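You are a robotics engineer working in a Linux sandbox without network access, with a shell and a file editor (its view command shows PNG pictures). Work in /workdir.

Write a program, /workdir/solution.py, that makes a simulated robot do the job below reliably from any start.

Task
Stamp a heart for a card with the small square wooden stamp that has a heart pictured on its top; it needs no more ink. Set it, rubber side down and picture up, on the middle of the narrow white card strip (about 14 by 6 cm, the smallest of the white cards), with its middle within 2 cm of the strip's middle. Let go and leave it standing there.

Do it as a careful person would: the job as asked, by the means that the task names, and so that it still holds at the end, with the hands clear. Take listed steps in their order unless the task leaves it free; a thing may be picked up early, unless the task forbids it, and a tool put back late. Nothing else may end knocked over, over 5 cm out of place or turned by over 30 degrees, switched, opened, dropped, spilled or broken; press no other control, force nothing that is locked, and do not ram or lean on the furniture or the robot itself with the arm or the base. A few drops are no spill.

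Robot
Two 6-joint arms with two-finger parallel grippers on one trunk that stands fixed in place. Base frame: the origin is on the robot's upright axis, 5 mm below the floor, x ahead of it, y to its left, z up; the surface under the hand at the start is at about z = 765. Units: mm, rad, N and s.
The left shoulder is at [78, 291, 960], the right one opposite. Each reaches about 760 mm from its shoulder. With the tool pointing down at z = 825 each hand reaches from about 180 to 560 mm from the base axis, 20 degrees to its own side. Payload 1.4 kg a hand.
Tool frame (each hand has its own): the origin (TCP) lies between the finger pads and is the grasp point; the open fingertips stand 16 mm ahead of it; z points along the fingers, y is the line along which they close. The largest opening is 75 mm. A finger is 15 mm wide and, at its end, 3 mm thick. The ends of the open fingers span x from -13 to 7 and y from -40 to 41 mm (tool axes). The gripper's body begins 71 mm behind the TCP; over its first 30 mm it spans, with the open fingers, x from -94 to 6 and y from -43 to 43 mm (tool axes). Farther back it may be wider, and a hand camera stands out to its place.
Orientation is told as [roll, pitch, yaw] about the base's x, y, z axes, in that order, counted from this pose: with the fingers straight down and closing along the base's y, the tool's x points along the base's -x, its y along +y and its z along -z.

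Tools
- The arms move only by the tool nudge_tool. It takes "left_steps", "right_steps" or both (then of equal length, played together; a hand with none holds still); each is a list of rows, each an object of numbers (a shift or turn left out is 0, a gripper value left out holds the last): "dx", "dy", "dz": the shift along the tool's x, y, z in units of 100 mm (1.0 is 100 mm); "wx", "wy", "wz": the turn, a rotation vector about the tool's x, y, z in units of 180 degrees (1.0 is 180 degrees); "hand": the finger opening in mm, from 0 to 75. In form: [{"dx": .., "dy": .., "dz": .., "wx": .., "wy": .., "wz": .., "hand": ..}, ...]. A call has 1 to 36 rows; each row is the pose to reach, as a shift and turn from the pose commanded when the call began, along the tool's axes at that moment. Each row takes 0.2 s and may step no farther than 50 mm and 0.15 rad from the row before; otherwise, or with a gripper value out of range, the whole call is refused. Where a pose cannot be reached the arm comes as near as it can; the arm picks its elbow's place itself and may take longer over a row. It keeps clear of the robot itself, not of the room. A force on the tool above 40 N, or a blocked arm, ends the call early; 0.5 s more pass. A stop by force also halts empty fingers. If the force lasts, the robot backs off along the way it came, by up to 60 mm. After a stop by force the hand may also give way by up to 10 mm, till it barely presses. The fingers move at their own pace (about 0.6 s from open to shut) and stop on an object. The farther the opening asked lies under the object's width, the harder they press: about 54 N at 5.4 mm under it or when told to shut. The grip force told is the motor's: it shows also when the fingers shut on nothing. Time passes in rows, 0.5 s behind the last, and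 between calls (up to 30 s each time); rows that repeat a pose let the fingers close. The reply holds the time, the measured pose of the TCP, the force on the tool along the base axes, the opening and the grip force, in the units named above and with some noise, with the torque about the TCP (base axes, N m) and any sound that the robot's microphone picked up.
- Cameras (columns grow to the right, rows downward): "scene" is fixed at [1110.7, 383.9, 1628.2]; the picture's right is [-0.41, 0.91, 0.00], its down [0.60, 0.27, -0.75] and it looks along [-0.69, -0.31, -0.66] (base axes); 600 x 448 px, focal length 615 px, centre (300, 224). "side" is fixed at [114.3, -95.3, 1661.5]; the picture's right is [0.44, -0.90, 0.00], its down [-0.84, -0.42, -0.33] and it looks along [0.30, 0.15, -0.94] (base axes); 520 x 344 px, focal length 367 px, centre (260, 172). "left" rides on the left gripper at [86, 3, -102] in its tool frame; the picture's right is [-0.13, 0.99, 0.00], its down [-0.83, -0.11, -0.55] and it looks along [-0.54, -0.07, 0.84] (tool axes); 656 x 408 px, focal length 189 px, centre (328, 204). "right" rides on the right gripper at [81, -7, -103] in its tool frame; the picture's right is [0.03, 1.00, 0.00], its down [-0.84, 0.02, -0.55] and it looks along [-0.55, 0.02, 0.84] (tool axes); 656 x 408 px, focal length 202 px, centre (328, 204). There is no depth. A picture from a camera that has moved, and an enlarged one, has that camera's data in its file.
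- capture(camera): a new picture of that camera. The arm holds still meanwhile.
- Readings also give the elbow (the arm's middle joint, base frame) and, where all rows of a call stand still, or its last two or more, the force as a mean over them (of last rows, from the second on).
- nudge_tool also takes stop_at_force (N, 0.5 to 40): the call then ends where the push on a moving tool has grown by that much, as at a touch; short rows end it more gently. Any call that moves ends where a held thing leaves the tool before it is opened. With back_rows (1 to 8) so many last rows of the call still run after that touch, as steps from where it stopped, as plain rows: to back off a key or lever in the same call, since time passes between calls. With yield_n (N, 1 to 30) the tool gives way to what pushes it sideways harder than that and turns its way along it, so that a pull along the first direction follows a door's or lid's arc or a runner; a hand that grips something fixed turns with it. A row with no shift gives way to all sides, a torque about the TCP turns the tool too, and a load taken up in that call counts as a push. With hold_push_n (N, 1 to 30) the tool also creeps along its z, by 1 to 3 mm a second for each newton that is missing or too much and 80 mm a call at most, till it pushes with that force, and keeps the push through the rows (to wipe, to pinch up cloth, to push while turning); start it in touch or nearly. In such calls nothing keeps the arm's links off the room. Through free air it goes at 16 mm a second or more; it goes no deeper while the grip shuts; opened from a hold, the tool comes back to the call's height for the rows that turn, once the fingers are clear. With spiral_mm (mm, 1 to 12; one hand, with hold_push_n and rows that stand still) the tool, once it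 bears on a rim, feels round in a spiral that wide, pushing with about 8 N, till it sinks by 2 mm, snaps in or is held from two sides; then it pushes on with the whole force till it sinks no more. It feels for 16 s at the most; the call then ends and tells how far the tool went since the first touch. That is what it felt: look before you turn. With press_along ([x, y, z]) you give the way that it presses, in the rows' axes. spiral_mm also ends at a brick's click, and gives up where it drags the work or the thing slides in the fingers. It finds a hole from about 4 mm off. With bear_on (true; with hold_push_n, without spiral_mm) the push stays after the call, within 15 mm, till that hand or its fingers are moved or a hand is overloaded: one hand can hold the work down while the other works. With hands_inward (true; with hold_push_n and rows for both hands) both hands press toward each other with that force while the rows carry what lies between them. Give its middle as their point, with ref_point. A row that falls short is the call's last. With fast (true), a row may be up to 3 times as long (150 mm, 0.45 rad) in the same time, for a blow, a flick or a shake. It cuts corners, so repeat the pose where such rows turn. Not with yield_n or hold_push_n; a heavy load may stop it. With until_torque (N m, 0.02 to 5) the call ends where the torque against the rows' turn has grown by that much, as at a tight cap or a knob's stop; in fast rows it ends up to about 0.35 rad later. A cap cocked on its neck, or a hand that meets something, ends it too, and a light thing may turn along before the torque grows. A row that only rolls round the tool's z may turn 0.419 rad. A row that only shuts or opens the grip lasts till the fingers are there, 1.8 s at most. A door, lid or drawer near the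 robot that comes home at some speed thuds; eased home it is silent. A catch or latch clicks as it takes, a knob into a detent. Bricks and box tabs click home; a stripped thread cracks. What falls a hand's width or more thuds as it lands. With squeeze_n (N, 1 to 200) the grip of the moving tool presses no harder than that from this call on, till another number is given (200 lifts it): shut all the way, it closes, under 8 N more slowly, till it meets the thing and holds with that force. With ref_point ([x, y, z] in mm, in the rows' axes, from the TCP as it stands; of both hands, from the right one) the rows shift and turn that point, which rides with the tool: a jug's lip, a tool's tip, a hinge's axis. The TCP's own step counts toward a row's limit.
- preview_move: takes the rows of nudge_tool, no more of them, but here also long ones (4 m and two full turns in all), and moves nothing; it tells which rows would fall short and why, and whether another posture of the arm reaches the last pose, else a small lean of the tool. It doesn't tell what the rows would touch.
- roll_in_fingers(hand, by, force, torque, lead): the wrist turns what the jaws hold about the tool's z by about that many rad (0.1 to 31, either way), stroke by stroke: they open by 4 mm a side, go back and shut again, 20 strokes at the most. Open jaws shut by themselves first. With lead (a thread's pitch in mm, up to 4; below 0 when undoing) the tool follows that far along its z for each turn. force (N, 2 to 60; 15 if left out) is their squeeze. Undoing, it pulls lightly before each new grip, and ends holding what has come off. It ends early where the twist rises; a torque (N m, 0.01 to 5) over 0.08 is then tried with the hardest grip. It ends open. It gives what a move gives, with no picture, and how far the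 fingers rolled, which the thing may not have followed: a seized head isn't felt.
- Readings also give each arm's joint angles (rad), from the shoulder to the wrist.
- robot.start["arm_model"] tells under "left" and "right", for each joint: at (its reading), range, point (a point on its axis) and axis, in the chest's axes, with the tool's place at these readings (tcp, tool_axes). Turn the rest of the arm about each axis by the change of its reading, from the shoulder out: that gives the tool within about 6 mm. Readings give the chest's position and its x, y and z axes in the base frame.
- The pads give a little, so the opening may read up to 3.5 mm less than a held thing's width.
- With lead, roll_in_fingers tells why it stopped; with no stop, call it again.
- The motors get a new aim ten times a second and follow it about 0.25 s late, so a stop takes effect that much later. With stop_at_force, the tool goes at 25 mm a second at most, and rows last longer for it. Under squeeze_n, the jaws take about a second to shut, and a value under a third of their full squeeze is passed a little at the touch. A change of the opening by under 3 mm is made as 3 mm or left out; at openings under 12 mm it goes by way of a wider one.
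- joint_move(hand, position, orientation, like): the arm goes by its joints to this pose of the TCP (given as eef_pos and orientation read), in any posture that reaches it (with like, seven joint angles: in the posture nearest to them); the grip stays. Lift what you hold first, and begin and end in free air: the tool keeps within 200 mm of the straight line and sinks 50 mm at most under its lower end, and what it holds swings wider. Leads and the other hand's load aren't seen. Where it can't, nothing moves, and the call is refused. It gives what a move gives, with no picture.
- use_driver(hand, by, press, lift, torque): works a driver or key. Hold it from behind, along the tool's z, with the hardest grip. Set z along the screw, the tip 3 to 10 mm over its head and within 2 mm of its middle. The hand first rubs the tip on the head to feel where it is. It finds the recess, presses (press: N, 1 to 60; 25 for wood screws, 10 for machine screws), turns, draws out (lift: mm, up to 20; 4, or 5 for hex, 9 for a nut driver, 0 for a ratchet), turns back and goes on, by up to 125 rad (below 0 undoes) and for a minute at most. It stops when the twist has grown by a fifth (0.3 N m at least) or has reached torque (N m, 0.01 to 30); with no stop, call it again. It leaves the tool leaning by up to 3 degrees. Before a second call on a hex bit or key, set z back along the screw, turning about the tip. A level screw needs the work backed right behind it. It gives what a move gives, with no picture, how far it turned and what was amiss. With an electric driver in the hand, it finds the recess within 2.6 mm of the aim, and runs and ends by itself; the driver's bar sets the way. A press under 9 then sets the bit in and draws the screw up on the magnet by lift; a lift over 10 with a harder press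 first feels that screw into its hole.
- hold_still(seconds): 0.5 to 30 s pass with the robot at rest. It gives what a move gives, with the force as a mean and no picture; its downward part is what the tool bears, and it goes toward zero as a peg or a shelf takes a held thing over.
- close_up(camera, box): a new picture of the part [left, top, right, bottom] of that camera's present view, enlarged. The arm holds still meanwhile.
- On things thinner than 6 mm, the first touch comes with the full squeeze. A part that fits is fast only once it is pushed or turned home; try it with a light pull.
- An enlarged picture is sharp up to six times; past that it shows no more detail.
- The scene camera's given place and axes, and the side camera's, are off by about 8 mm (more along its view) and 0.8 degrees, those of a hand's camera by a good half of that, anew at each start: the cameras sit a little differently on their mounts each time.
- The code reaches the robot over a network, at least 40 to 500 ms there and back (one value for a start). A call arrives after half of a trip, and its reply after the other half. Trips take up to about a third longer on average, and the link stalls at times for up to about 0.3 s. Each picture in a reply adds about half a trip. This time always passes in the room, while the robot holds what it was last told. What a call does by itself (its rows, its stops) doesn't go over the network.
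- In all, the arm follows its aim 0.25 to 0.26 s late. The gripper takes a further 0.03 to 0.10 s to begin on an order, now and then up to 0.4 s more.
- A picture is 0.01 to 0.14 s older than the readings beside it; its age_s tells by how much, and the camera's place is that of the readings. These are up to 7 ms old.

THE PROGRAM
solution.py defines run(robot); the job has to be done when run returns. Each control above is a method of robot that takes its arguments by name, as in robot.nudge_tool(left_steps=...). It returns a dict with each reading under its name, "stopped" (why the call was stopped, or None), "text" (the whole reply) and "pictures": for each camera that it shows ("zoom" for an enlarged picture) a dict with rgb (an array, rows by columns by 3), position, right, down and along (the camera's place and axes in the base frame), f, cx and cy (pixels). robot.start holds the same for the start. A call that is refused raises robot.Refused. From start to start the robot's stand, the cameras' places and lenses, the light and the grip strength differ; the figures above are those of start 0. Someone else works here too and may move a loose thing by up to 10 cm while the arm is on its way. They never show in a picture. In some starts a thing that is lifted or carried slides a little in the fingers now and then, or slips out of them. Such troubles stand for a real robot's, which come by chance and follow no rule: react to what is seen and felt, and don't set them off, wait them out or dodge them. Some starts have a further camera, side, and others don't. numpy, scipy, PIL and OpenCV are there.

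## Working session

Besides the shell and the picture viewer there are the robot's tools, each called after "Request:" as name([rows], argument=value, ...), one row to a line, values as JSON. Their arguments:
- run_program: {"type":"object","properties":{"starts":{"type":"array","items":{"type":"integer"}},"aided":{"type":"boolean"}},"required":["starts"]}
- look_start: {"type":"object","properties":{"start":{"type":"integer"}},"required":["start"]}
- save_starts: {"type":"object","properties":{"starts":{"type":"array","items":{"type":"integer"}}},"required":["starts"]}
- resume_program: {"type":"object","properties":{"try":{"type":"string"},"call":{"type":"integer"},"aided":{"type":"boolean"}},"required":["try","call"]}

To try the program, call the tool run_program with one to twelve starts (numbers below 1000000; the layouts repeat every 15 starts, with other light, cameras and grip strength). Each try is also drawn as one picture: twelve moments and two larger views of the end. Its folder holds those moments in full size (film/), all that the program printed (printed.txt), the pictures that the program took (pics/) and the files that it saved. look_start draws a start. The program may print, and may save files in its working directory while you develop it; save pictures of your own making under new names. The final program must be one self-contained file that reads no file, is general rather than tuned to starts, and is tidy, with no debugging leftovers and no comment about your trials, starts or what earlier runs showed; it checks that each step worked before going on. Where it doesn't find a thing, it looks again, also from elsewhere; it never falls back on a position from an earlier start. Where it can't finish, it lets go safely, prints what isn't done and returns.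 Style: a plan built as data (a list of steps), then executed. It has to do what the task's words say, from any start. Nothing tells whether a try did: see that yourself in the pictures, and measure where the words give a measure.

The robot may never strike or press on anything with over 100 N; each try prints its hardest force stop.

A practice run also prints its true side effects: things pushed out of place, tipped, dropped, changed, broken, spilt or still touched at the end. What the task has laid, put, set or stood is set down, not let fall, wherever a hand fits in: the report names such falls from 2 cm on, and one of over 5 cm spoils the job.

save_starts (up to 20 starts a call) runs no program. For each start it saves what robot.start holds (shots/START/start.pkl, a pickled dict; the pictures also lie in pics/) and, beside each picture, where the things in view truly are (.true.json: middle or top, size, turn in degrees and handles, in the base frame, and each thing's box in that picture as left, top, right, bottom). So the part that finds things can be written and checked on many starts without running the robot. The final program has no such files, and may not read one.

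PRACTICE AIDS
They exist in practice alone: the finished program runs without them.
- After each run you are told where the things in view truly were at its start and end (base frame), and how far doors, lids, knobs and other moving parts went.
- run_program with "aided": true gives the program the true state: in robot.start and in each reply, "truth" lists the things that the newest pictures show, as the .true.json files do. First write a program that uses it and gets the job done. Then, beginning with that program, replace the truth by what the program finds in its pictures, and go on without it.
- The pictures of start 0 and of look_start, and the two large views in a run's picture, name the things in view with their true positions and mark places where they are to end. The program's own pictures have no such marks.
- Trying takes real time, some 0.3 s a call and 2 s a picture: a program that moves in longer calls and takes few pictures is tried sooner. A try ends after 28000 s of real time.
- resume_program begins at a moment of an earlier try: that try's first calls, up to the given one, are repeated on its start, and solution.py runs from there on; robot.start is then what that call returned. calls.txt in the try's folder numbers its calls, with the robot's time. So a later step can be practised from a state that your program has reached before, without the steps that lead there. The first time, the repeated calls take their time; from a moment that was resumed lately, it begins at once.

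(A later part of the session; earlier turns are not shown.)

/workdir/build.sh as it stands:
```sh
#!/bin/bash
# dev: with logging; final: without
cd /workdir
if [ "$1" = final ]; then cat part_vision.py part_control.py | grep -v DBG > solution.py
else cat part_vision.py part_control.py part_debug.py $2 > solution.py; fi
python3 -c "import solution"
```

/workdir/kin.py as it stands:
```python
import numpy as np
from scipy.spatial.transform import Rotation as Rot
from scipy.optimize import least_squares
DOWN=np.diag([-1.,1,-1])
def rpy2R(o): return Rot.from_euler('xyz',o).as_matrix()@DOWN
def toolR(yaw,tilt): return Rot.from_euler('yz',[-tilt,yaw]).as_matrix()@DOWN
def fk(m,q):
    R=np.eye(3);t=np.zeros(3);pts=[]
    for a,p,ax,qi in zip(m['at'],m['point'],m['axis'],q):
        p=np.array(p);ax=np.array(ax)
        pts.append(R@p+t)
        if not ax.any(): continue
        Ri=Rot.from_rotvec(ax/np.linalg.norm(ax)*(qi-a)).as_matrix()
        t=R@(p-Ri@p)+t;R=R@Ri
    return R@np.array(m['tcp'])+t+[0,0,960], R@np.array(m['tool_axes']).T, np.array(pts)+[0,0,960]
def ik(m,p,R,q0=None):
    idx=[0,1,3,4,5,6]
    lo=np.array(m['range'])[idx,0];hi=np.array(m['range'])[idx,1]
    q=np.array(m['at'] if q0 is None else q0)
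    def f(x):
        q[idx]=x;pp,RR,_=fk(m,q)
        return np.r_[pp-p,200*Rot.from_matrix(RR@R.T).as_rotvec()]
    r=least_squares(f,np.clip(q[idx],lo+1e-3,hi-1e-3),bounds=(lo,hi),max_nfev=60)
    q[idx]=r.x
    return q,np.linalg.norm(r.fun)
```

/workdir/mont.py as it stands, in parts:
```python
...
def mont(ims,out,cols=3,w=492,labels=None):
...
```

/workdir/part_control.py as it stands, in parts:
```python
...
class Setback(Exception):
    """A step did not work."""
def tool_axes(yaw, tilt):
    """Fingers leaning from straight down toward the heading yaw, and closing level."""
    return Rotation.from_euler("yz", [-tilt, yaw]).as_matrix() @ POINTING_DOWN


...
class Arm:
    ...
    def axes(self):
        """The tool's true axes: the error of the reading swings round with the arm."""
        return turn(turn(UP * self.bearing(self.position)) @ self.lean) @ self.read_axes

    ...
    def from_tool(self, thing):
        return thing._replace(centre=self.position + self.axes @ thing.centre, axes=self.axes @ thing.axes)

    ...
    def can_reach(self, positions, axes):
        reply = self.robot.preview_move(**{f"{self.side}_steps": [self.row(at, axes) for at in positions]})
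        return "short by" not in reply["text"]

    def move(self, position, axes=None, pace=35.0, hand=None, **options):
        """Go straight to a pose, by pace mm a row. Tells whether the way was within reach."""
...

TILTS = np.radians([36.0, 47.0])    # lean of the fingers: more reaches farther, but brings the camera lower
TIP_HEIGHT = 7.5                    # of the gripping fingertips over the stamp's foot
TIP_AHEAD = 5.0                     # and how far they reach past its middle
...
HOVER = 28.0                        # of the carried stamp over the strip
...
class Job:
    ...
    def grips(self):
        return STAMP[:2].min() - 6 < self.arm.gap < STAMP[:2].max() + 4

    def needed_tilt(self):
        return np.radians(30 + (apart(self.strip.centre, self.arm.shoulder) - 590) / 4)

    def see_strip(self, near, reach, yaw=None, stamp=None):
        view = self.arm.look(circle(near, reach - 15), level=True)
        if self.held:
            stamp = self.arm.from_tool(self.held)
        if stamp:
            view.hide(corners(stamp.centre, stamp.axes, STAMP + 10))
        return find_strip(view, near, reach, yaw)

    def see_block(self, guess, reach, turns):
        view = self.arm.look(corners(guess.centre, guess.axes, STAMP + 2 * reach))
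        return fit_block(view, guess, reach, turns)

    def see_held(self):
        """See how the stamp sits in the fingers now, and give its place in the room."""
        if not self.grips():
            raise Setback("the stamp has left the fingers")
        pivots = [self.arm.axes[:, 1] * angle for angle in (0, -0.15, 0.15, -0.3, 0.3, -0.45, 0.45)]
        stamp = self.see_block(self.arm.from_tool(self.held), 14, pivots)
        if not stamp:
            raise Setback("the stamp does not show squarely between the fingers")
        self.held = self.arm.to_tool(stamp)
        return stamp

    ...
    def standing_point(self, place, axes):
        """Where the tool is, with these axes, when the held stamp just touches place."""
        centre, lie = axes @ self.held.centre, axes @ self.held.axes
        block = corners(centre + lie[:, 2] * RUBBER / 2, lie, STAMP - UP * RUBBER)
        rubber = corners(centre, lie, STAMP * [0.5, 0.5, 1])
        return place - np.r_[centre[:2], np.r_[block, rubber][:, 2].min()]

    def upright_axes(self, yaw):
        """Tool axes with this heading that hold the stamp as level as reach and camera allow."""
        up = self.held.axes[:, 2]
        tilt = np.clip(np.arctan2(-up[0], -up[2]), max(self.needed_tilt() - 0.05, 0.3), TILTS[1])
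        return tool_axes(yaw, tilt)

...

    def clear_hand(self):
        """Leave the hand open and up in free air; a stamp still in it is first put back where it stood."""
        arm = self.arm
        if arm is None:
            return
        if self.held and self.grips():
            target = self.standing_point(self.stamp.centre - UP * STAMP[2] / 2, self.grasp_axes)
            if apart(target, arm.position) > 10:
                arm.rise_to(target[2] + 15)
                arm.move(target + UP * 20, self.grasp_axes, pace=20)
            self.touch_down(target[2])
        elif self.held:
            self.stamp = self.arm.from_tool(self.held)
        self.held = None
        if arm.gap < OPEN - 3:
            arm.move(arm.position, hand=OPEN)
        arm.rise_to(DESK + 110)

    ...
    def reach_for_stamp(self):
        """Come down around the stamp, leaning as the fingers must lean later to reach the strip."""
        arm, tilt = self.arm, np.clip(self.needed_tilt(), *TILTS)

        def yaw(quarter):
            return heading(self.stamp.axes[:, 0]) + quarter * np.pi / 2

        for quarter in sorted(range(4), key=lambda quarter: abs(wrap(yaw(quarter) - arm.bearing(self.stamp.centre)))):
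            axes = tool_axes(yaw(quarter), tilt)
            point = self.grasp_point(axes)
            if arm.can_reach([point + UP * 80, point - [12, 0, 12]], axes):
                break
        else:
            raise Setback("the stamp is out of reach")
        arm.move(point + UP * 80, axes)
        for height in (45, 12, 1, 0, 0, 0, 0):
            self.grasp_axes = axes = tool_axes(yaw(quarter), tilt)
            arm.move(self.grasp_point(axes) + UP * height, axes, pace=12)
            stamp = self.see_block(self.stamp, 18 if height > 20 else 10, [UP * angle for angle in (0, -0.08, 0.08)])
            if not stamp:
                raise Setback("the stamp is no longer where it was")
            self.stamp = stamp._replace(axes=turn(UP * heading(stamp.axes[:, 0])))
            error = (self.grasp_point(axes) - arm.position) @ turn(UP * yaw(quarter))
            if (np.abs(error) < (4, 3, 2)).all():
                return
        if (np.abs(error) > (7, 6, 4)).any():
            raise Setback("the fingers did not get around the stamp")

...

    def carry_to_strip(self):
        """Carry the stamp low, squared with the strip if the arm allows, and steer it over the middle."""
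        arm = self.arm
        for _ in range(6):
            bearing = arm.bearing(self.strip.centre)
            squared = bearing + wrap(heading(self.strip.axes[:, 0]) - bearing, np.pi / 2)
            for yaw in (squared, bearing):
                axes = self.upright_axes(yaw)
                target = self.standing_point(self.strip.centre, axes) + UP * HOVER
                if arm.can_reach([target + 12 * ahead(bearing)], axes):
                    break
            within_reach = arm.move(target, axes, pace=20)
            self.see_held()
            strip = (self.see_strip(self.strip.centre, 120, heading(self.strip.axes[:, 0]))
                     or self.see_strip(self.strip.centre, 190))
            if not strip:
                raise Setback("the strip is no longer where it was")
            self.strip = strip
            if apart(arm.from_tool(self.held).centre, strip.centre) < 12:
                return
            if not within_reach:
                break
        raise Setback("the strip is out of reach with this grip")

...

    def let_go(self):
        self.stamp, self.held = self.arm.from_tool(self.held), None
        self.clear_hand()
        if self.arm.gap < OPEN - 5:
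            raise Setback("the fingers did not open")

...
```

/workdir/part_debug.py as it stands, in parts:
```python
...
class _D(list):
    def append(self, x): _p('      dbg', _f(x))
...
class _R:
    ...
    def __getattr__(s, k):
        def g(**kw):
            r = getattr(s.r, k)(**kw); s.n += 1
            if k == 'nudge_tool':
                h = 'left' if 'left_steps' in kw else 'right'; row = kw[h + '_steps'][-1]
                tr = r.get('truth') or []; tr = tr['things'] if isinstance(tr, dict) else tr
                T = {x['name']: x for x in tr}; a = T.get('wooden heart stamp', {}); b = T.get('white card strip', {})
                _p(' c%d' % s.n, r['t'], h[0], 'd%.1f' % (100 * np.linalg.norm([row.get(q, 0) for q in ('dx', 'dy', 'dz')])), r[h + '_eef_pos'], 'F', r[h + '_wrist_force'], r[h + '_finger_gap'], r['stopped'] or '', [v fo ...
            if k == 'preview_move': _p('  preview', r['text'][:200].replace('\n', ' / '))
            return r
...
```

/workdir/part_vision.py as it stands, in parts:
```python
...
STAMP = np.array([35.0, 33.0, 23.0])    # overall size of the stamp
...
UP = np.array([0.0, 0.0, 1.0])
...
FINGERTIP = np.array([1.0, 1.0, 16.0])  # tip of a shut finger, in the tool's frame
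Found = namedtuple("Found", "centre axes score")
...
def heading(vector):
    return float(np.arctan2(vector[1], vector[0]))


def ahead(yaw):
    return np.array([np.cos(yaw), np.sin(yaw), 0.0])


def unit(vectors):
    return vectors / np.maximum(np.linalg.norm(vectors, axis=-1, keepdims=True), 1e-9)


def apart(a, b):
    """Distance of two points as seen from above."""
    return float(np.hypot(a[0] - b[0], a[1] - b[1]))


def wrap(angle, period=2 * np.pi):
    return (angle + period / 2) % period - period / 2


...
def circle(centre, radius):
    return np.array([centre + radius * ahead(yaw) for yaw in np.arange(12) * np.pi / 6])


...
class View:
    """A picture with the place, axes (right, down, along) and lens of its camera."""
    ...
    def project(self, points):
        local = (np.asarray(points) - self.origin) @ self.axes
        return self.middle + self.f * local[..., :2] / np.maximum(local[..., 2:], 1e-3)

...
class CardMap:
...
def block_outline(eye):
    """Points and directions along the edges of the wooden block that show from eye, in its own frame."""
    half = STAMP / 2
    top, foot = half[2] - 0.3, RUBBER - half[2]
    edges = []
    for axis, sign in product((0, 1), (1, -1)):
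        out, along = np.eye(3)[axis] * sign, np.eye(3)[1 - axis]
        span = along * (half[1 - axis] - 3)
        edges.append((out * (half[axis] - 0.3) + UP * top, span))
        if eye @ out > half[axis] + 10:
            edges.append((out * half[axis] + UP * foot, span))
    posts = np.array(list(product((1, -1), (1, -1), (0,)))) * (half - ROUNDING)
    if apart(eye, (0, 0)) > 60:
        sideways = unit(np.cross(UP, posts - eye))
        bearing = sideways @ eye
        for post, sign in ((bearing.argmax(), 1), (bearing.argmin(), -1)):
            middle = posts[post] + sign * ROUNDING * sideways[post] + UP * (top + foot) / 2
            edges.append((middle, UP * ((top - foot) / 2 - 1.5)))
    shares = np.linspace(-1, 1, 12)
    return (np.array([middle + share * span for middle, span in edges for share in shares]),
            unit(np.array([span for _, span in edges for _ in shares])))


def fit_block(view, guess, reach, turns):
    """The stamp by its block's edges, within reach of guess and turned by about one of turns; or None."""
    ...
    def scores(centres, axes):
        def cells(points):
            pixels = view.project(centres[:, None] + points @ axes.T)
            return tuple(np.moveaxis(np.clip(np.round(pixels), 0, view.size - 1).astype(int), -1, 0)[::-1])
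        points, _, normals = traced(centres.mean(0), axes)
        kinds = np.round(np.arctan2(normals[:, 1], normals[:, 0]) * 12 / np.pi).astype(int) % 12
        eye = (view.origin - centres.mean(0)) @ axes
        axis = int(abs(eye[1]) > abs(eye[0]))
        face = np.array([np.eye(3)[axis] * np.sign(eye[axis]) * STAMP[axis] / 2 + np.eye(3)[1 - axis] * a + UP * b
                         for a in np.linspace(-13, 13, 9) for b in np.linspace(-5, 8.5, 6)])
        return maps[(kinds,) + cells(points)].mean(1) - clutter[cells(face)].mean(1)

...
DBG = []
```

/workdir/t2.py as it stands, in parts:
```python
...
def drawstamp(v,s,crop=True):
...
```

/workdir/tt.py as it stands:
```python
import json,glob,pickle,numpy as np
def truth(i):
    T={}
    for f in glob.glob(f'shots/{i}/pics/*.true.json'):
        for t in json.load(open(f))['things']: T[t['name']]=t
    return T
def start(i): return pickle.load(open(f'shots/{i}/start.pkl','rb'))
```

```bash
cd /workdir; cat > off.py <<'E'
import part_vision as pv
from part_vision import *
from t2 import drawstamp, drawstrip, mont
import pickle, glob
def load(run):
    out=[]
    for name,args in pickle.load(open(f'runs/{run}/calls.pkl','rb')):
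        a=[]
        for x in args:
            if isinstance(x,dict): v=View.__new__(View); v.__dict__.update(x); x=v
            elif isinstance(x,tuple): x=Found(*x)
            a.append(x)
        out.append((name,a))
    return out
def f(x): return x and f"{x.centre} {np.degrees(Rotation.from_matrix(x.axes).as_euler('zxy'))} {x.score:.2f}"
E
python3 -c "
from off import *
from tt import start
ims=[]
C=load('004_start0');ims.append(drawstamp(C[15][1][0],C[15][1][1]));ims.append(C[10][1][0].rgb)
C=load('004_start9')
for k in (34,39): ims.append(drawstamp(C[k][1][0],fit_block(*C[k][1])))
ims.append(C[36][1][0].rgb);ims.append(C[38][1][0].rgb)
for i in (8,4):
    s=start(i);v=View(s['pictures']['scene']);c=View(s['pictures']['left']);k=v.f/((c.origin-v.origin)@v.axes[:,2])
    im=cv2.resize(cv2.getRectSubPix(v.rgb,(int(120*k),int(80*k)),tuple(v.project(c.origin))),(600,400));cv2.circle(im,(300,200),50,(255,0,0),1);cv2.circle(im,(300,200),100,(255,0,0),1)
    for a in range(3): cv2.line(im,(300,200),tuple(np.int32((v.project(c.origin+20*c.axes[:,a])-v.project(c.origin))*5/k+[300,200])),[(255,0,0),(0,255,0),(0,0,255)][a],1)
    ims.append(im)
mont(ims,'m.png',4,400)
"
```

```text
(no output)
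```

View /workdir/m.png

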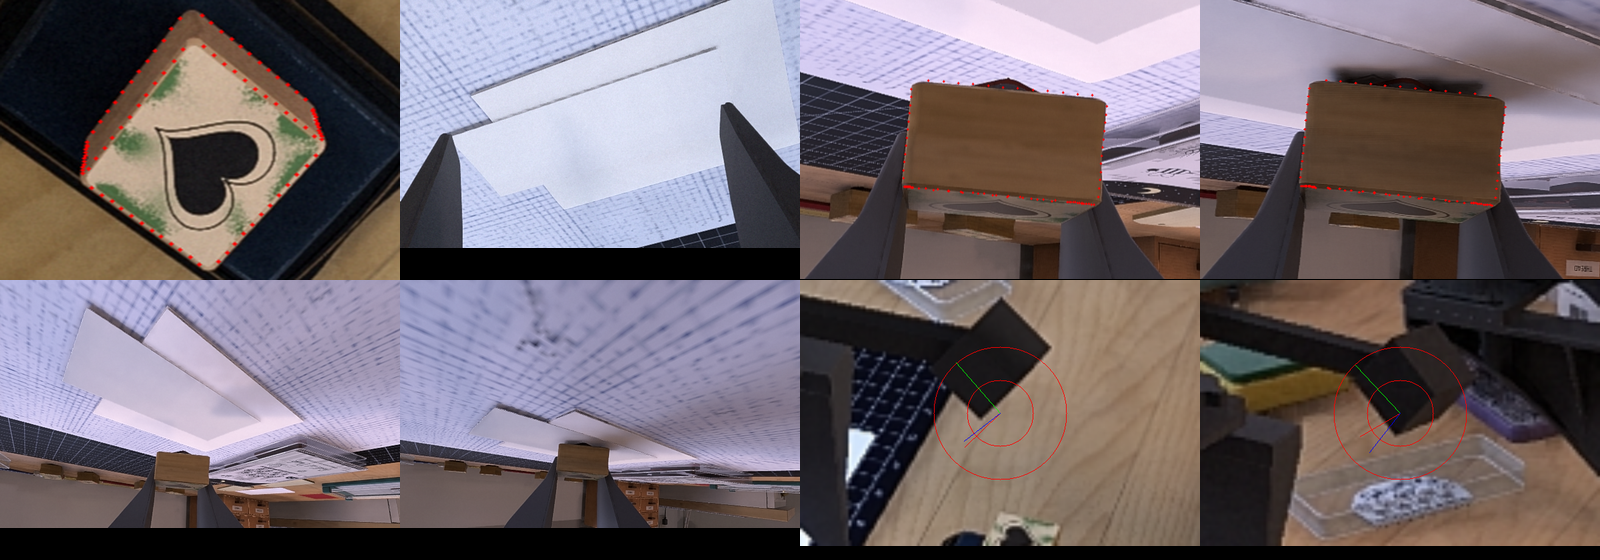

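```bash
cd /workdir; cat > ed.py <<'E'
def ed(path,*pairs):
    s=open(path).read()
    for a,b in zip(pairs[::2],pairs[1::2]):
        if isinstance(a,tuple):
            i=s.index(a[0]); j=s.index(a[1],i+1) if a[1] else len(s); s=s[:i]+b+s[j:]
        else:
            assert s.count(a)==1,(s.count(a),a); s=s.replace(a,b)
    open(path,'w').write(s)
E
python3 - <<'E'
from ed import ed
ed('part_vision.py','''        edges.append((out * (half[axis] - 0.3) + UP * top, span))
        if eye @ out > half[axis] + 10:
''','''        facing = unit(eye - out * half[axis]) @ out > 0.12
        if facing or unit(eye - UP * top)[2] > 0.12:
            edges.append((out * (half[axis] - 0.3) + UP * top, span))
        if facing:
''','''        return maps[(kinds,) + cells(points)].mean(1) - clutter[cells(face)].mean(1)''','''        face_shows = abs(unit(eye)[axis]) > 0.5
        return maps[(kinds,) + cells(points)].mean(1) - face_shows * clutter[cells(face)].mean(1)''')
ed('part_control.py',
'''TILTS = np.radians([36.0, 47.0])    # lean of the fingers: more reaches farther, but brings the camera lower
''','''TILTS = np.radians(np.arange(35, 54, 2))    # leans of the fingers: more reaches farther, but lowers the camera
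CAMERA_HEIGHT = 24.0                # the least that the camera keeps over the stamp's foot
''',
('    def needed_tilt','    def see_strip'),'''    def safe_tilts(self):
        camera = self.arm.mount.origin - FINGERTIP
        return [tilt for tilt in TILTS if tilt == TILTS[0] or TIP_HEIGHT + tool_axes(0, tilt)[2] @ camera > CAMERA_HEIGHT]

    def needed_tilt(self):
        """The least lean with which the fingers get over the strip with some reach to spare."""
        yaw = self.arm.bearing(self.strip.centre)
        beyond = self.strip.centre + 12 * ahead(yaw) + UP * (HOVER + STAMP[2])
        tilts = self.safe_tilts()
        return next((tilt for tilt in tilts if self.arm.can_reach([beyond], tool_axes(yaw, tilt))), tilts[-1])

''',
'''        pivots = [self.arm.axes[:, 1] * angle for angle in (0, -0.15, 0.15, -0.3, 0.3, -0.45, 0.45)]
        stamp = self.see_block(self.arm.from_tool(self.held), 14, pivots)
''','''        guess = self.arm.from_tool(self.held)
        pivots = [self.arm.axes[:, 1] * angle for angle in np.linspace(-0.6, 0.6, 13)]
        stamp = self.see_block(guess, 12, [np.zeros(3)]) or self.see_block(guess, 18, pivots)
''',
('    def upright_axes','    def clear_hand'),'''    def hover_pose(self):
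        """A pose that holds the stamp level over the strip's middle, squared with it if the arm allows."""
        up = self.held.axes[:, 2]
        tilts = self.safe_tilts()
        level = np.clip(np.arctan2(-up[0], -up[2]), 0, tilts[-1])
        bearing = self.arm.bearing(self.strip.centre)
        squared = bearing + wrap(heading(self.strip.axes[:, 0]) - bearing, np.pi / 2)
        options = [(squared, level, 0, 20), (bearing, level, 0, 5), (bearing, level, 4, 2)]
        options += [(bearing, tilt, 4, 2) for tilt in tilts if level < tilt < level + 0.2]
        for yaw, tilt, short, spare in options:
            axes = tool_axes(yaw, tilt)
            position = self.standing_point(self.strip.centre, axes) + UP * HOVER - short * ahead(bearing)
            if self.arm.can_reach([position + spare * ahead(bearing)], axes):
                break
        return position, axes

    def sink_to(self, height, margin):
        """Go straight down to within margin of height, half the way at a time, as the joints stick and slip."""
        for _ in range(8):
            left = self.arm.position[2] - height
            if left < margin:
                return
            self.arm.move(self.arm.position - UP * left / 2, pace=6)

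    def touch_down(self, height):
        """Sink in small steps till the tool follows no more, which is due at height. Pressing on would shift the cards."""
        arm, stuck = self.arm, 0.0
        for _ in range(20):
            before = arm.position
            step = np.clip((before[2] - height) / 2 + 1, 2, 5)
            arm.move(before - UP * step, pace=3)
            sunk = before[2] - arm.position[2]
            stuck = stuck + step - sunk if sunk < step / 2 else 0.0
            if stuck > (1.5 if arm.position[2] < height + 1 else 8):
                return
        raise Setback("the stamp met no surface")

''',
'''            self.touch_down(target[2])''','''            self.sink_to(target[2], 10)
            self.touch_down(target[2])''',
'np.clip(self.needed_tilt(), *TILTS)','self.needed_tilt()',
('    def carry_to_strip','    def let_go'),'''    def carry_to_strip(self):
        """Carry the stamp low over the desk, and steer it over the strip's middle by sight."""
        for near_enough in (5, 6, 8, 10, 12, 14):
            self.arm.move(*self.hover_pose(), pace=20)
            strip = (self.see_strip(self.strip.centre, 120, heading(self.strip.axes[:, 0]))
                     or self.see_strip(self.strip.centre, 190))
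            if not strip:
                raise Setback("the strip is no longer where it was")
            self.strip = strip
            if apart(self.see_held().centre, strip.centre) < near_enough:
                return
        raise Setback("the strip is out of reach with this grip")

    def set_down(self):
        self.sink_to(self.standing_point(self.strip.centre, self.arm.axes)[2], 12)
        self.see_held()
        DBG.append(("floor", self.standing_point(self.strip.centre, self.arm.axes)))
        self.touch_down(self.standing_point(self.strip.centre, self.arm.axes)[2])
        if not self.grips():
            raise Setback("the stamp has left the fingers")

''',
'return "short by" not in reply["text"]','return "fall short" not in reply["text"]')
ed('part_debug.py',"r['text'][:200]","r['text'][:100]")
E
./build.sh dev
cat > sm.sh <<'E'
#!/bin/bash
# short summary of the logs of a run
for d in "$@"; do echo "== $d"; grep -h "tips,\|##" $d/out.txt | cut -c1-140; sed -n '/floor/,/STEP see/p' $d/out.txt | grep -v STEP | sed 's/F \[[^]]*, \([^],]*\)\]/Fz \1/; s/\.0//g; s/,//g' | cut -c1-110; done
E
chmod +x sm.sh
```

```text
(no output)
```

Request:
run_program(starts=[0,6,8,10,11], aided=true)

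```text
start 0: the program ran to its end; ended at 50 s after 50 calls; force stops 0; side effects: none; picture: runs/005_start0/film.png
truly, at the start (base frame, mm): wooden heart stamp middle [316.0, -21.0, 794.0], turned -96.0 degrees; white card strip middle [599.0, 63.0, 770.0], its own corners [[580.0, 136.0, 770.0], [561.0, -2.0, 770.0], [618.0, -10.0, 770.0], [637.0, 128.0, 771.0]], 100% lying open; black ink pad middle [316.0, -21.0, 774.0], turned -96.0 degrees; long acrylic block middle [441.0, -330.0, 776.0], turned -101.0 degrees; poppy field cling stamp middle [440.0, -330.0, 767.0], turned 79.0 degrees; grid paper middle [583.0, 67.0, 768.0], its own corners [[469.0, 298.0, 768.0], [420.0, -131.0, 768.0], [697.0, -163.0, 768.0], [747.0, 266.0, 768.0]], 100% lying open; folded white card base middle [604.0, 89.0, 769.0], its own corners [[562.0, 165.0, 770.0], [545.0, 26.0, 770.0], [545.0, 26.0, 768.0], [561.0, 165.0, 768.0]], 52% lying open; black cutting mat middle [645.0, 56.0, 766.0], turned -97.0 degrees; black ink pad lid middle [635.0, -304.0, 771.0], turned -98.0 degrees; poppy stamp case lid middle [669.0, 261.0, 782.0], turned to -0.0 degrees (shut 0.0, open 184.0); poppy stamp case middle [668.0, 264.0, 775.0], turned -86.0 degrees; stamp scrub pad middle [432.0, -523.0, 772.0], turned -54.0 degrees
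truly, at the end (base frame, mm): wooden heart stamp middle [603.0, 65.0, 781.0], turned -9.0 degrees; white card strip middle [600.0, 61.0, 770.0], its own corners [[583.0, 134.0, 771.0], [561.0, -4.0, 770.0], [617.0, -13.0, 770.0], [640.0, 125.0, 771.0]], 100% lying open; grid paper middle [584.0, 67.0, 768.0], its own corners [[469.0, 297.0, 768.0], [420.0, -132.0, 768.0], [698.0, -164.0, 768.0], [747.0, 266.0, 768.0]], 100% lying open; folded white card base middle [605.0, 89.0, 769.0], its own corners [[562.0, 164.0, 770.0], [545.0, 25.0, 770.0], [545.0, 25.0, 768.0], [562.0, 164.0, 768.0]], 52% lying open; black cutting mat middle [645.0, 56.0, 766.0], turned -97.0 degrees; dragonfly cling stamp middle [610.0, 215.0, 772.0], turned -86.0 degrees; poppy stamp case lid middle [669.0, 261.0, 782.0], turned to -0.0 degrees (shut 0.0, open 184.0); poppy stamp case middle [668.0, 264.0, 775.0], turned -86.0 degrees; black ink pad middle [315.0, -20.0, 774.0], turned -97.0 degrees; long acrylic block middle [441.0, -330.0, 776.0], turned -101.0 degrees; poppy field cling stamp middle [440.0, -330.0, 767.0], turned 79.0 degrees; stamp cleaner spray trigger middle [366.0, -630.0, 945.0], turned to -0.0 degrees (shut 0.0, open 20.0); stamp scrub pad middle [432.0, -523.0, 772.0], turned -54.0 degrees; stamp cleaner spray middle [390.0, -648.0, 877.0], turned -36.0 degrees; plywood gift tag middle [724.0, 426.0, 767.0], turned -3.0 degrees; sponge middle [624.0, -465.0, 781.0]
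truly, parts that move: poppy stamp case lid turns from 0 (shut) to 184 (open) degrees: -0 at the start, -0 to -0 on the way, -0 at the end; stamp cleaner spray trigger turns from 0 (shut) to 20 (open) degrees: -0 at the start, -0 to -0 on the way, -0 at the end
The stamp stands 5.1 mm from the middle of the strip.

start 6: the program ran to its end; ended at 361 s after 311 calls; force stops 2, the hardest at 92 N; side effects: grid sheet on the floor; card base on the floor; strip on the floor; grid sheet was pushed out of place; card base was pushed out of place; strip was pushed out of place; picture: runs/005_start6/film.png
truly, at the start (base frame, mm): wooden heart stamp middle [285.0, 14.0, 797.0], turned -86.0 degrees; white card strip middle [550.0, 146.0, 773.0], its own corners [[519.0, 214.0, 773.0], [524.0, 75.0, 773.0], [581.0, 77.0, 773.0], [576.0, 217.0, 774.0]], 100% lying open; black ink pad middle [285.0, 14.0, 777.0], turned -86.0 degrees; grid paper middle [533.0, 147.0, 771.0], its own corners [[381.0, 354.0, 771.0], [407.0, -77.0, 771.0], [686.0, -60.0, 771.0], [660.0, 371.0, 771.0]], 100% lying open; long acrylic block middle [481.0, -264.0, 780.0], turned -72.0 degrees; folded white card base middle [550.0, 172.0, 772.0], its own corners [[495.0, 239.0, 773.0], [503.0, 100.0, 773.0], [503.0, 100.0, 771.0], [495.0, 239.0, 771.0]], 52% lying open; poppy field cling stamp middle [481.0, -265.0, 770.0], turned 108.0 degrees; poppy stamp case lid middle [584.0, 353.0, 785.0], turned to -0.0 degrees (shut 0.0, open 184.0); poppy stamp case middle [583.0, 356.0, 778.0], turned -76.0 degrees; black cutting mat middle [596.0, 146.0, 769.0], turned -87.0 degrees; plywood gift tag middle [578.0, 521.0, 770.0], turned 4.0 degrees; black ink pad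 lid middle [662.0, -218.0, 774.0], turned -83.0 degrees; stamp scrub pad middle [472.0, -446.0, 775.0], turned -80.0 degrees
truly, at the end (base frame, mm): wooden heart stamp middle [340.0, 65.0, 779.0], turned -60.0 degrees; white card strip middle [-141.0, -236.0, 9.0], its own corners [[-110.0, -305.0, 8.0], [-211.0, -209.0, 8.0], [-172.0, -167.0, 8.0], [-70.0, -264.0, 8.0]], 100% lying open; black ink pad middle [299.0, 3.0, 777.0], turned -90.0 degrees; long acrylic block middle [387.0, -297.0, 780.0], turned 2.0 degrees; poppy field cling stamp middle [387.0, -297.0, 770.0], turned -178.0 degrees; black cutting mat middle [590.0, 151.0, 769.0], turned -88.0 degrees; stamp scrub pad middle [472.0, -446.0, 775.0], turned -80.0 degrees; poppy stamp case lid middle [590.0, 396.0, 785.0], turned to -0.0 degrees (shut 0.0, open 184.0); poppy stamp case middle [588.0, 398.0, 777.0], turned -58.0 degrees; stamp cleaner spray middle [468.0, -591.0, 880.0], turned -26.0 degrees; black ink pad lid middle [681.0, -194.0, 774.0], turned -90.0 degrees
truly, parts that move: poppy stamp case lid turns from 0 (shut) to 184 (open) degrees: -0 at the start, -0 to -0 on the way, -0 at the end; plate of the stamping platform turns from 0 (shut) to 108 (open) degrees: -0.2 at the start, -0.2 to -0.2 on the way, -0.2 at the end; stamp cleaner spray trigger turns from 0 (shut) to 20 (open) degrees: -0 at the start, -0 to -0 on the way, -0 at the end; heat tool switch slides from 0 (shut) to 9 (open) mm: 0 at the start, 0 to 0 on the way, 0 at the end
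Could not carry it over the strip: the strip is no longer where it was
Could not carry it over the strip: the strip is out of reach with this grip
Could not carry it over the strip: the strip is out of reach with this grip
Could not find the stamp: the move was stopped: stopped in row 12 (left hand): the force on the tool passed its limit at 92 N (the readings are from after the stop); the commanded pose is now the measured one
Could not find the strip: the move was stopped: stopped in row 2 (left hand): the force on the tool passed its limit at 40 N (the readings are from after the stop); the commanded pose is now the measured one
Could not find the stamp: the move was stopped: stopped in row 4 (left hand): the arm was blocked (hand on something outside); the commanded pose is now the measured one
Could not carry it over the strip: the move was stopped: stopped in row 7 (left hand): the held thing left the tool; the commanded pose is now the measured one
Not done: carry it over the strip; set it down; let go and draw back; see that it stands on the middle.

start 8: the program ran to its end; ended at 441 s after 386 calls; force stops 0; side effects: wood heart tipped; poppy case was pushed out of place; grid sheet was pushed out of place; card base was pushed out of place; strip was pushed out of place; picture: runs/005_start8/film.png
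truly, at the start (base frame, mm): wooden heart stamp middle [290.0, 51.0, 790.0], turned -86.0 degrees; white card strip middle [552.0, 187.0, 766.0], its own corners [[520.0, 255.0, 767.0], [527.0, 115.0, 766.0], [585.0, 119.0, 767.0], [577.0, 258.0, 767.0]], 100% lying open; black ink pad middle [290.0, 51.0, 770.0], turned -86.0 degrees; long acrylic block middle [473.0, -208.0, 773.0], turned -27.0 degrees; grid paper middle [536.0, 188.0, 764.0], its own corners [[380.0, 393.0, 764.0], [413.0, -38.0, 764.0], [691.0, -17.0, 764.0], [659.0, 414.0, 764.0]], 100% lying open; poppy field cling stamp middle [473.0, -209.0, 763.0], turned 153.0 degrees; folded white card base middle [552.0, 214.0, 765.0], its own corners [[496.0, 279.0, 766.0], [506.0, 140.0, 766.0], [506.0, 140.0, 765.0], [496.0, 279.0, 765.0]], 52% lying open; poppy stamp case lid middle [583.0, 394.0, 778.0], turned to -0.0 degrees (shut 0.0, open 184.0); black cutting mat middle [598.0, 188.0, 763.0], turned -86.0 degrees; poppy stamp case middle [582.0, 397.0, 771.0], turned -75.0 degrees; black ink pad lid middle [656.0, -173.0, 767.0], turned -102.0 degrees
truly, at the end (base frame, mm): wooden heart stamp middle [227.0, 48.0, 778.0], turned -79.0 degrees; white card strip middle [406.0, 174.0, 767.0], its own corners [[399.0, 249.0, 767.0], [358.0, 116.0, 769.0], [413.0, 99.0, 767.0], [454.0, 232.0, 767.0]], 100% lying open; long acrylic block middle [473.0, -208.0, 773.0], turned -27.0 degrees; poppy field cling stamp middle [473.0, -209.0, 763.0], turned 153.0 degrees; black ink pad middle [301.0, 47.0, 770.0], turned -84.0 degrees; grid paper middle [416.0, 181.0, 768.0], its own corners [[328.0, 423.0, 764.0], [234.0, 2.0, 780.0], [504.0, -60.0, 766.0], [600.0, 361.0, 764.0]], 100% lying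 open; black ink pad lid middle [656.0, -173.0, 767.0], turned -102.0 degrees; stamp cleaner spray trigger middle [454.0, -538.0, 941.0], turned to -0.0 degrees (shut 0.0, open 20.0); black cutting mat middle [598.0, 188.0, 763.0], turned -86.0 degrees; folded white card base middle [412.0, 219.0, 765.0], its own corners [[347.0, 276.0, 766.0], [377.0, 140.0, 766.0], [377.0, 140.0, 765.0], [347.0, 276.0, 765.0]], 53% lying open; stamp scrub pad middle [484.0, -411.0, 769.0], turned -112.0 degrees; sponge middle [623.0, -299.0, 777.0]; stamp cleaner spray middle [482.0, -551.0, 873.0], turned -26.0 degrees; red ink pad lid middle [792.0, -156.0, 776.0], turned -83.0 degrees; red ink pad middle [792.0, -156.0, 770.0], turned -83.0 degrees; green ink pad lid middle [807.0, -242.0, 776.0], turned -79.0 degrees
truly, parts that move: poppy stamp case lid turns from 0 (shut) to 184 (open) degrees: -0 at the start, -0 to -0 on the way, -0 at the end; stamp cleaner spray trigger turns from 0 (shut) to 20 (open) degrees: -0 at the start, -0 to -0 on the way, -0 at the end; plate of the stamping platform turns from 0 (shut) to 108 (open) degrees: -0.2 at the start, -0.2 to -0.2 on the way, -0.2 at the end
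Could not carry it over the strip: the strip is no longer where it was
Could not find the stamp: no stamp with a heart on top is to be seen
Could not find the stamp: no stamp with a heart on top is to be seen
Could not find the stamp: no stamp with a heart on top is to be seen
Could not find the stamp: no stamp with a heart on top is to be seen
Could not find the stamp: no stamp with a heart on top is to be seen
Could not find the stamp: no stamp with a heart on top is to be seen
Not done: find the stamp; reach for the stamp; grip and lift it; carry it over the strip; set it down; let go and draw back; see that it stands on the middle.

start 10: the program ran to its end; ended at 50 s after 54 calls; force stops 0; side effects: none; picture: runs/005_start10/film.png
truly, at the start (base frame, mm): wooden heart stamp middle [355.0, 27.0, 784.0], turned -88.0 degrees; white card strip middle [623.0, 152.0, 759.0], its own corners [[593.0, 221.0, 760.0], [595.0, 81.0, 760.0], [652.0, 82.0, 760.0], [651.0, 222.0, 760.0]], 100% lying open; stamp cleaner spray middle [521.0, -583.0, 867.0], turned -28.0 degrees; stamp scrub pad middle [547.0, -441.0, 762.0], turned -61.0 degrees; black ink pad middle [355.0, 27.0, 763.0], turned -88.0 degrees; long acrylic block middle [543.0, -255.0, 766.0], turned -117.0 degrees; poppy field cling stamp middle [543.0, -255.0, 756.0], turned 63.0 degrees; grid paper middle [606.0, 153.0, 758.0], its own corners [[460.0, 365.0, 758.0], [474.0, -67.0, 758.0], [753.0, -58.0, 758.0], [739.0, 374.0, 758.0]], 100% lying open; folded white card base middle [624.0, 178.0, 758.0], its own corners [[571.0, 247.0, 759.0], [575.0, 107.0, 759.0], [575.0, 107.0, 758.0], [570.0, 247.0, 758.0]], 52% lying open; dragonfly cling stamp middle [611.0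, 304.0, 761.0], turned -77.0 degrees; black cutting mat middle [669.0, 151.0, 756.0], turned -88.0 degrees; poppy stamp case lid middle [662.0, 358.0, 771.0], turned to -0.0 degrees (shut 0.0, open 184.0); poppy stamp case middle [662.0, 361.0, 764.0], turned -77.0 degrees; sponge middle [714.0, -360.0, 771.0]
truly, at the end (base frame, mm): wooden heart stamp middle [629.0, 150.0, 771.0], turned 1.0 degrees; white card strip middle [623.0, 152.0, 759.0], its own corners [[593.0, 221.0, 760.0], [595.0, 81.0, 760.0], [652.0, 82.0, 760.0], [651.0, 222.0, 760.0]], 100% lying open; grid paper middle [606.0, 153.0, 758.0], its own corners [[460.0, 365.0, 758.0], [474.0, -67.0, 758.0], [753.0, -58.0, 758.0], [739.0, 374.0, 758.0]], 100% lying open; folded white card base middle [624.0, 178.0, 758.0], its own corners [[571.0, 247.0, 759.0], [575.0, 107.0, 759.0], [575.0, 107.0, 758.0], [570.0, 247.0, 758.0]], 52% lying open; black cutting mat middle [669.0, 151.0, 756.0], turned -88.0 degrees; dragonfly cling stamp middle [611.0, 304.0, 761.0], turned -77.0 degrees; black ink pad middle [354.0, 27.0, 763.0], turned -88.0 degrees; poppy stamp case lid middle [662.0, 358.0, 771.0], turned to -0.0 degrees (shut 0.0, open 184.0); poppy stamp case middle [662.0, 361.0, 764.0], turned -77.0 degrees; stamp cleaner spray trigger middle [494.0, -568.0, 935.0], turned to -0.0 degrees (shut 0.0, open 20.0); long acrylic block middle [543.0, -255.0, 766.0], turned -117.0 degrees; stamp scrub pad middle [547.0, -441.0, 762.0], turned -61.0 degrees; poppy field cling stamp middle [543.0, -255.0, 756.0], turned 63.0 degrees; stamp cleaner spray middle [521.0, -583.0, 867.0], turned -28.0 degrees; plywood gift tag middle [692.0, 529.0, 756.0], turned 5.0 degrees; black ink pad lid middle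 [708.0, -211.0, 761.0], turned -106.0 degrees
truly, parts that move: poppy stamp case lid turns from 0 (shut) to 184 (open) degrees: -0 at the start, -0 to -0 on the way, -0 at the end; stamp cleaner spray trigger turns from 0 (shut) to 20 (open) degrees: -0 at the start, -0 to -0 on the way, -0 at the end
The stamp stands 7.6 mm from the middle of the strip.

start 11: the program crashed; ended at 180 s after 145 calls; force stops 0; side effects: grid sheet was pushed out of place; grid sheet is still touched; picture: runs/005_start11/film.png
truly, at the start (base frame, mm): wooden heart stamp middle [328.0, -60.0, 792.0], turned -96.0 degrees; white card strip middle [610.0, 29.0, 767.0], its own corners [[590.0, 102.0, 768.0], [573.0, -37.0, 768.0], [630.0, -44.0, 768.0], [647.0, 95.0, 768.0]], 100% lying open; black ink pad middle [328.0, -60.0, 771.0], turned -96.0 degrees; long acrylic block middle [468.0, -373.0, 774.0], turned -121.0 degrees; poppy field cling stamp middle [467.0, -373.0, 764.0], turned 59.0 degrees; grid paper middle [594.0, 33.0, 766.0], its own corners [[476.0, 261.0, 766.0], [433.0, -168.0, 766.0], [711.0, -196.0, 766.0], [754.0, 234.0, 766.0]], 100% lying open; folded white card base middle [614.0, 55.0, 766.0], its own corners [[570.0, 130.0, 767.0], [556.0, -9.0, 767.0], [556.0, -9.0, 766.0], [570.0, 130.0, 766.0]], 52% lying open; black cutting mat middle [655.0, 22.0, 764.0], turned -96.0 degrees; poppy stamp case lid middle [676.0, 228.0, 779.0], turned to -0.0 degrees (shut 0.0, open 184.0)
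truly, at the end (base frame, mm): wooden heart stamp middle [341.0, -66.0, 792.0], turned -96.0 degrees; white card strip middle [680.0, 67.0, 767.0], its own corners [[644.0, 133.0, 768.0], [660.0, -5.0, 767.0], [716.0, 1.0, 768.0], [700.0, 140.0, 768.0]], 100% lying open; black cutting mat middle [655.0, 22.0, 764.0], turned -96.0 degrees; grid paper middle [659.0, 44.0, 766.0], its own corners [[482.0, 231.0, 766.0], [561.0, -193.0, 766.0], [835.0, -142.0, 766.0], [757.0, 282.0, 766.0]], 100% lying open; black ink pad lid middle [646.0, -339.0, 769.0], turned -104.0 degrees; folded white card base middle [673.0, 75.0, 766.0], its own corners [[611.0, 135.0, 767.0], [635.0, -3.0, 767.0], [634.0, -3.0, 766.0], [611.0, 135.0, 766.0]], 54% lying open; red ink pad lid middle [787.0, -350.0, 777.0], turned -93.0 degrees; red ink pad middle [787.0, -350.0, 771.0], turned -93.0 degrees; long acrylic block middle [468.0, -373.0, 774.0], turned -121.0 degrees; poppy field cling stamp middle [467.0, -373.0, 764.0], turned 59.0 degrees; square acrylic block middle [923.0, -158.0, 770.0], turned -83.0 degrees; wooden fern stamp middle [936.0, -66.0, 774.0], turned -93.0 degrees; black ink pad middle [328.0, -60.0, 771.0], turned -96.0 degrees; small acrylic block middle [922.0, -269.0, 770.0], turned -95.0 degrees; green ink pad lid middle [782.0, -435.0, 777.0], turned -98.0 degrees; green ink pad middle [782.0, -435.0, 771.0], turned -98.0 degrees
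truly, parts that move: poppy stamp case lid turns from 0 (shut) to 184 (open) degrees: -0 at the start, -0 to -0 on the way, -0 at the end; plate of the stamping platform turns from 0 (shut) to 108 (open) degrees: -0.2 at the start, -0.2 to -0.2 on the way, -0.2 at the end; stamp cleaner spray trigger turns from 0 (shut) to 20 (open) degrees: -0 at the start, -0 to -0 on the way, -0 at the end
Could not carry it over the strip: the strip is no longer where it was
Could not carry it over the strip: the strip is no longer where it was
Traceback (most recent call last):
  File "solution.py", line 929, in run
    try: _run(_R(robot))
         ~~~~^^^^^^^^^^^
  File "solution.py", line 871, in run
    step.action(job)
    ~~~~~~~~~~~^^^^^
  File "solution.py", line 924, in g
    def g(job): _p('STEP', st.name); return st.action(job)
                                            ~~~~~~~~~^^^^^
  File "solution.py", line 741, in sight_fingertips
    if self.arm in self.sighted or self.arm.sight_fingertips(self.strip.centre + shift):
                                   ~~~~~~~~~~~~~~~~~~~~~~~~~^^^^^^^^^^^^^^^^^^^^^^^^^^^
  File "solution.py", line 565, in sight_fingertips
    error = np.linalg.solve(sum(across), sum(part @ (tip - view.origin) for part, tip in zip(across, tips)))
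numpy.linalg.LinAlgError: Singular matrix
```

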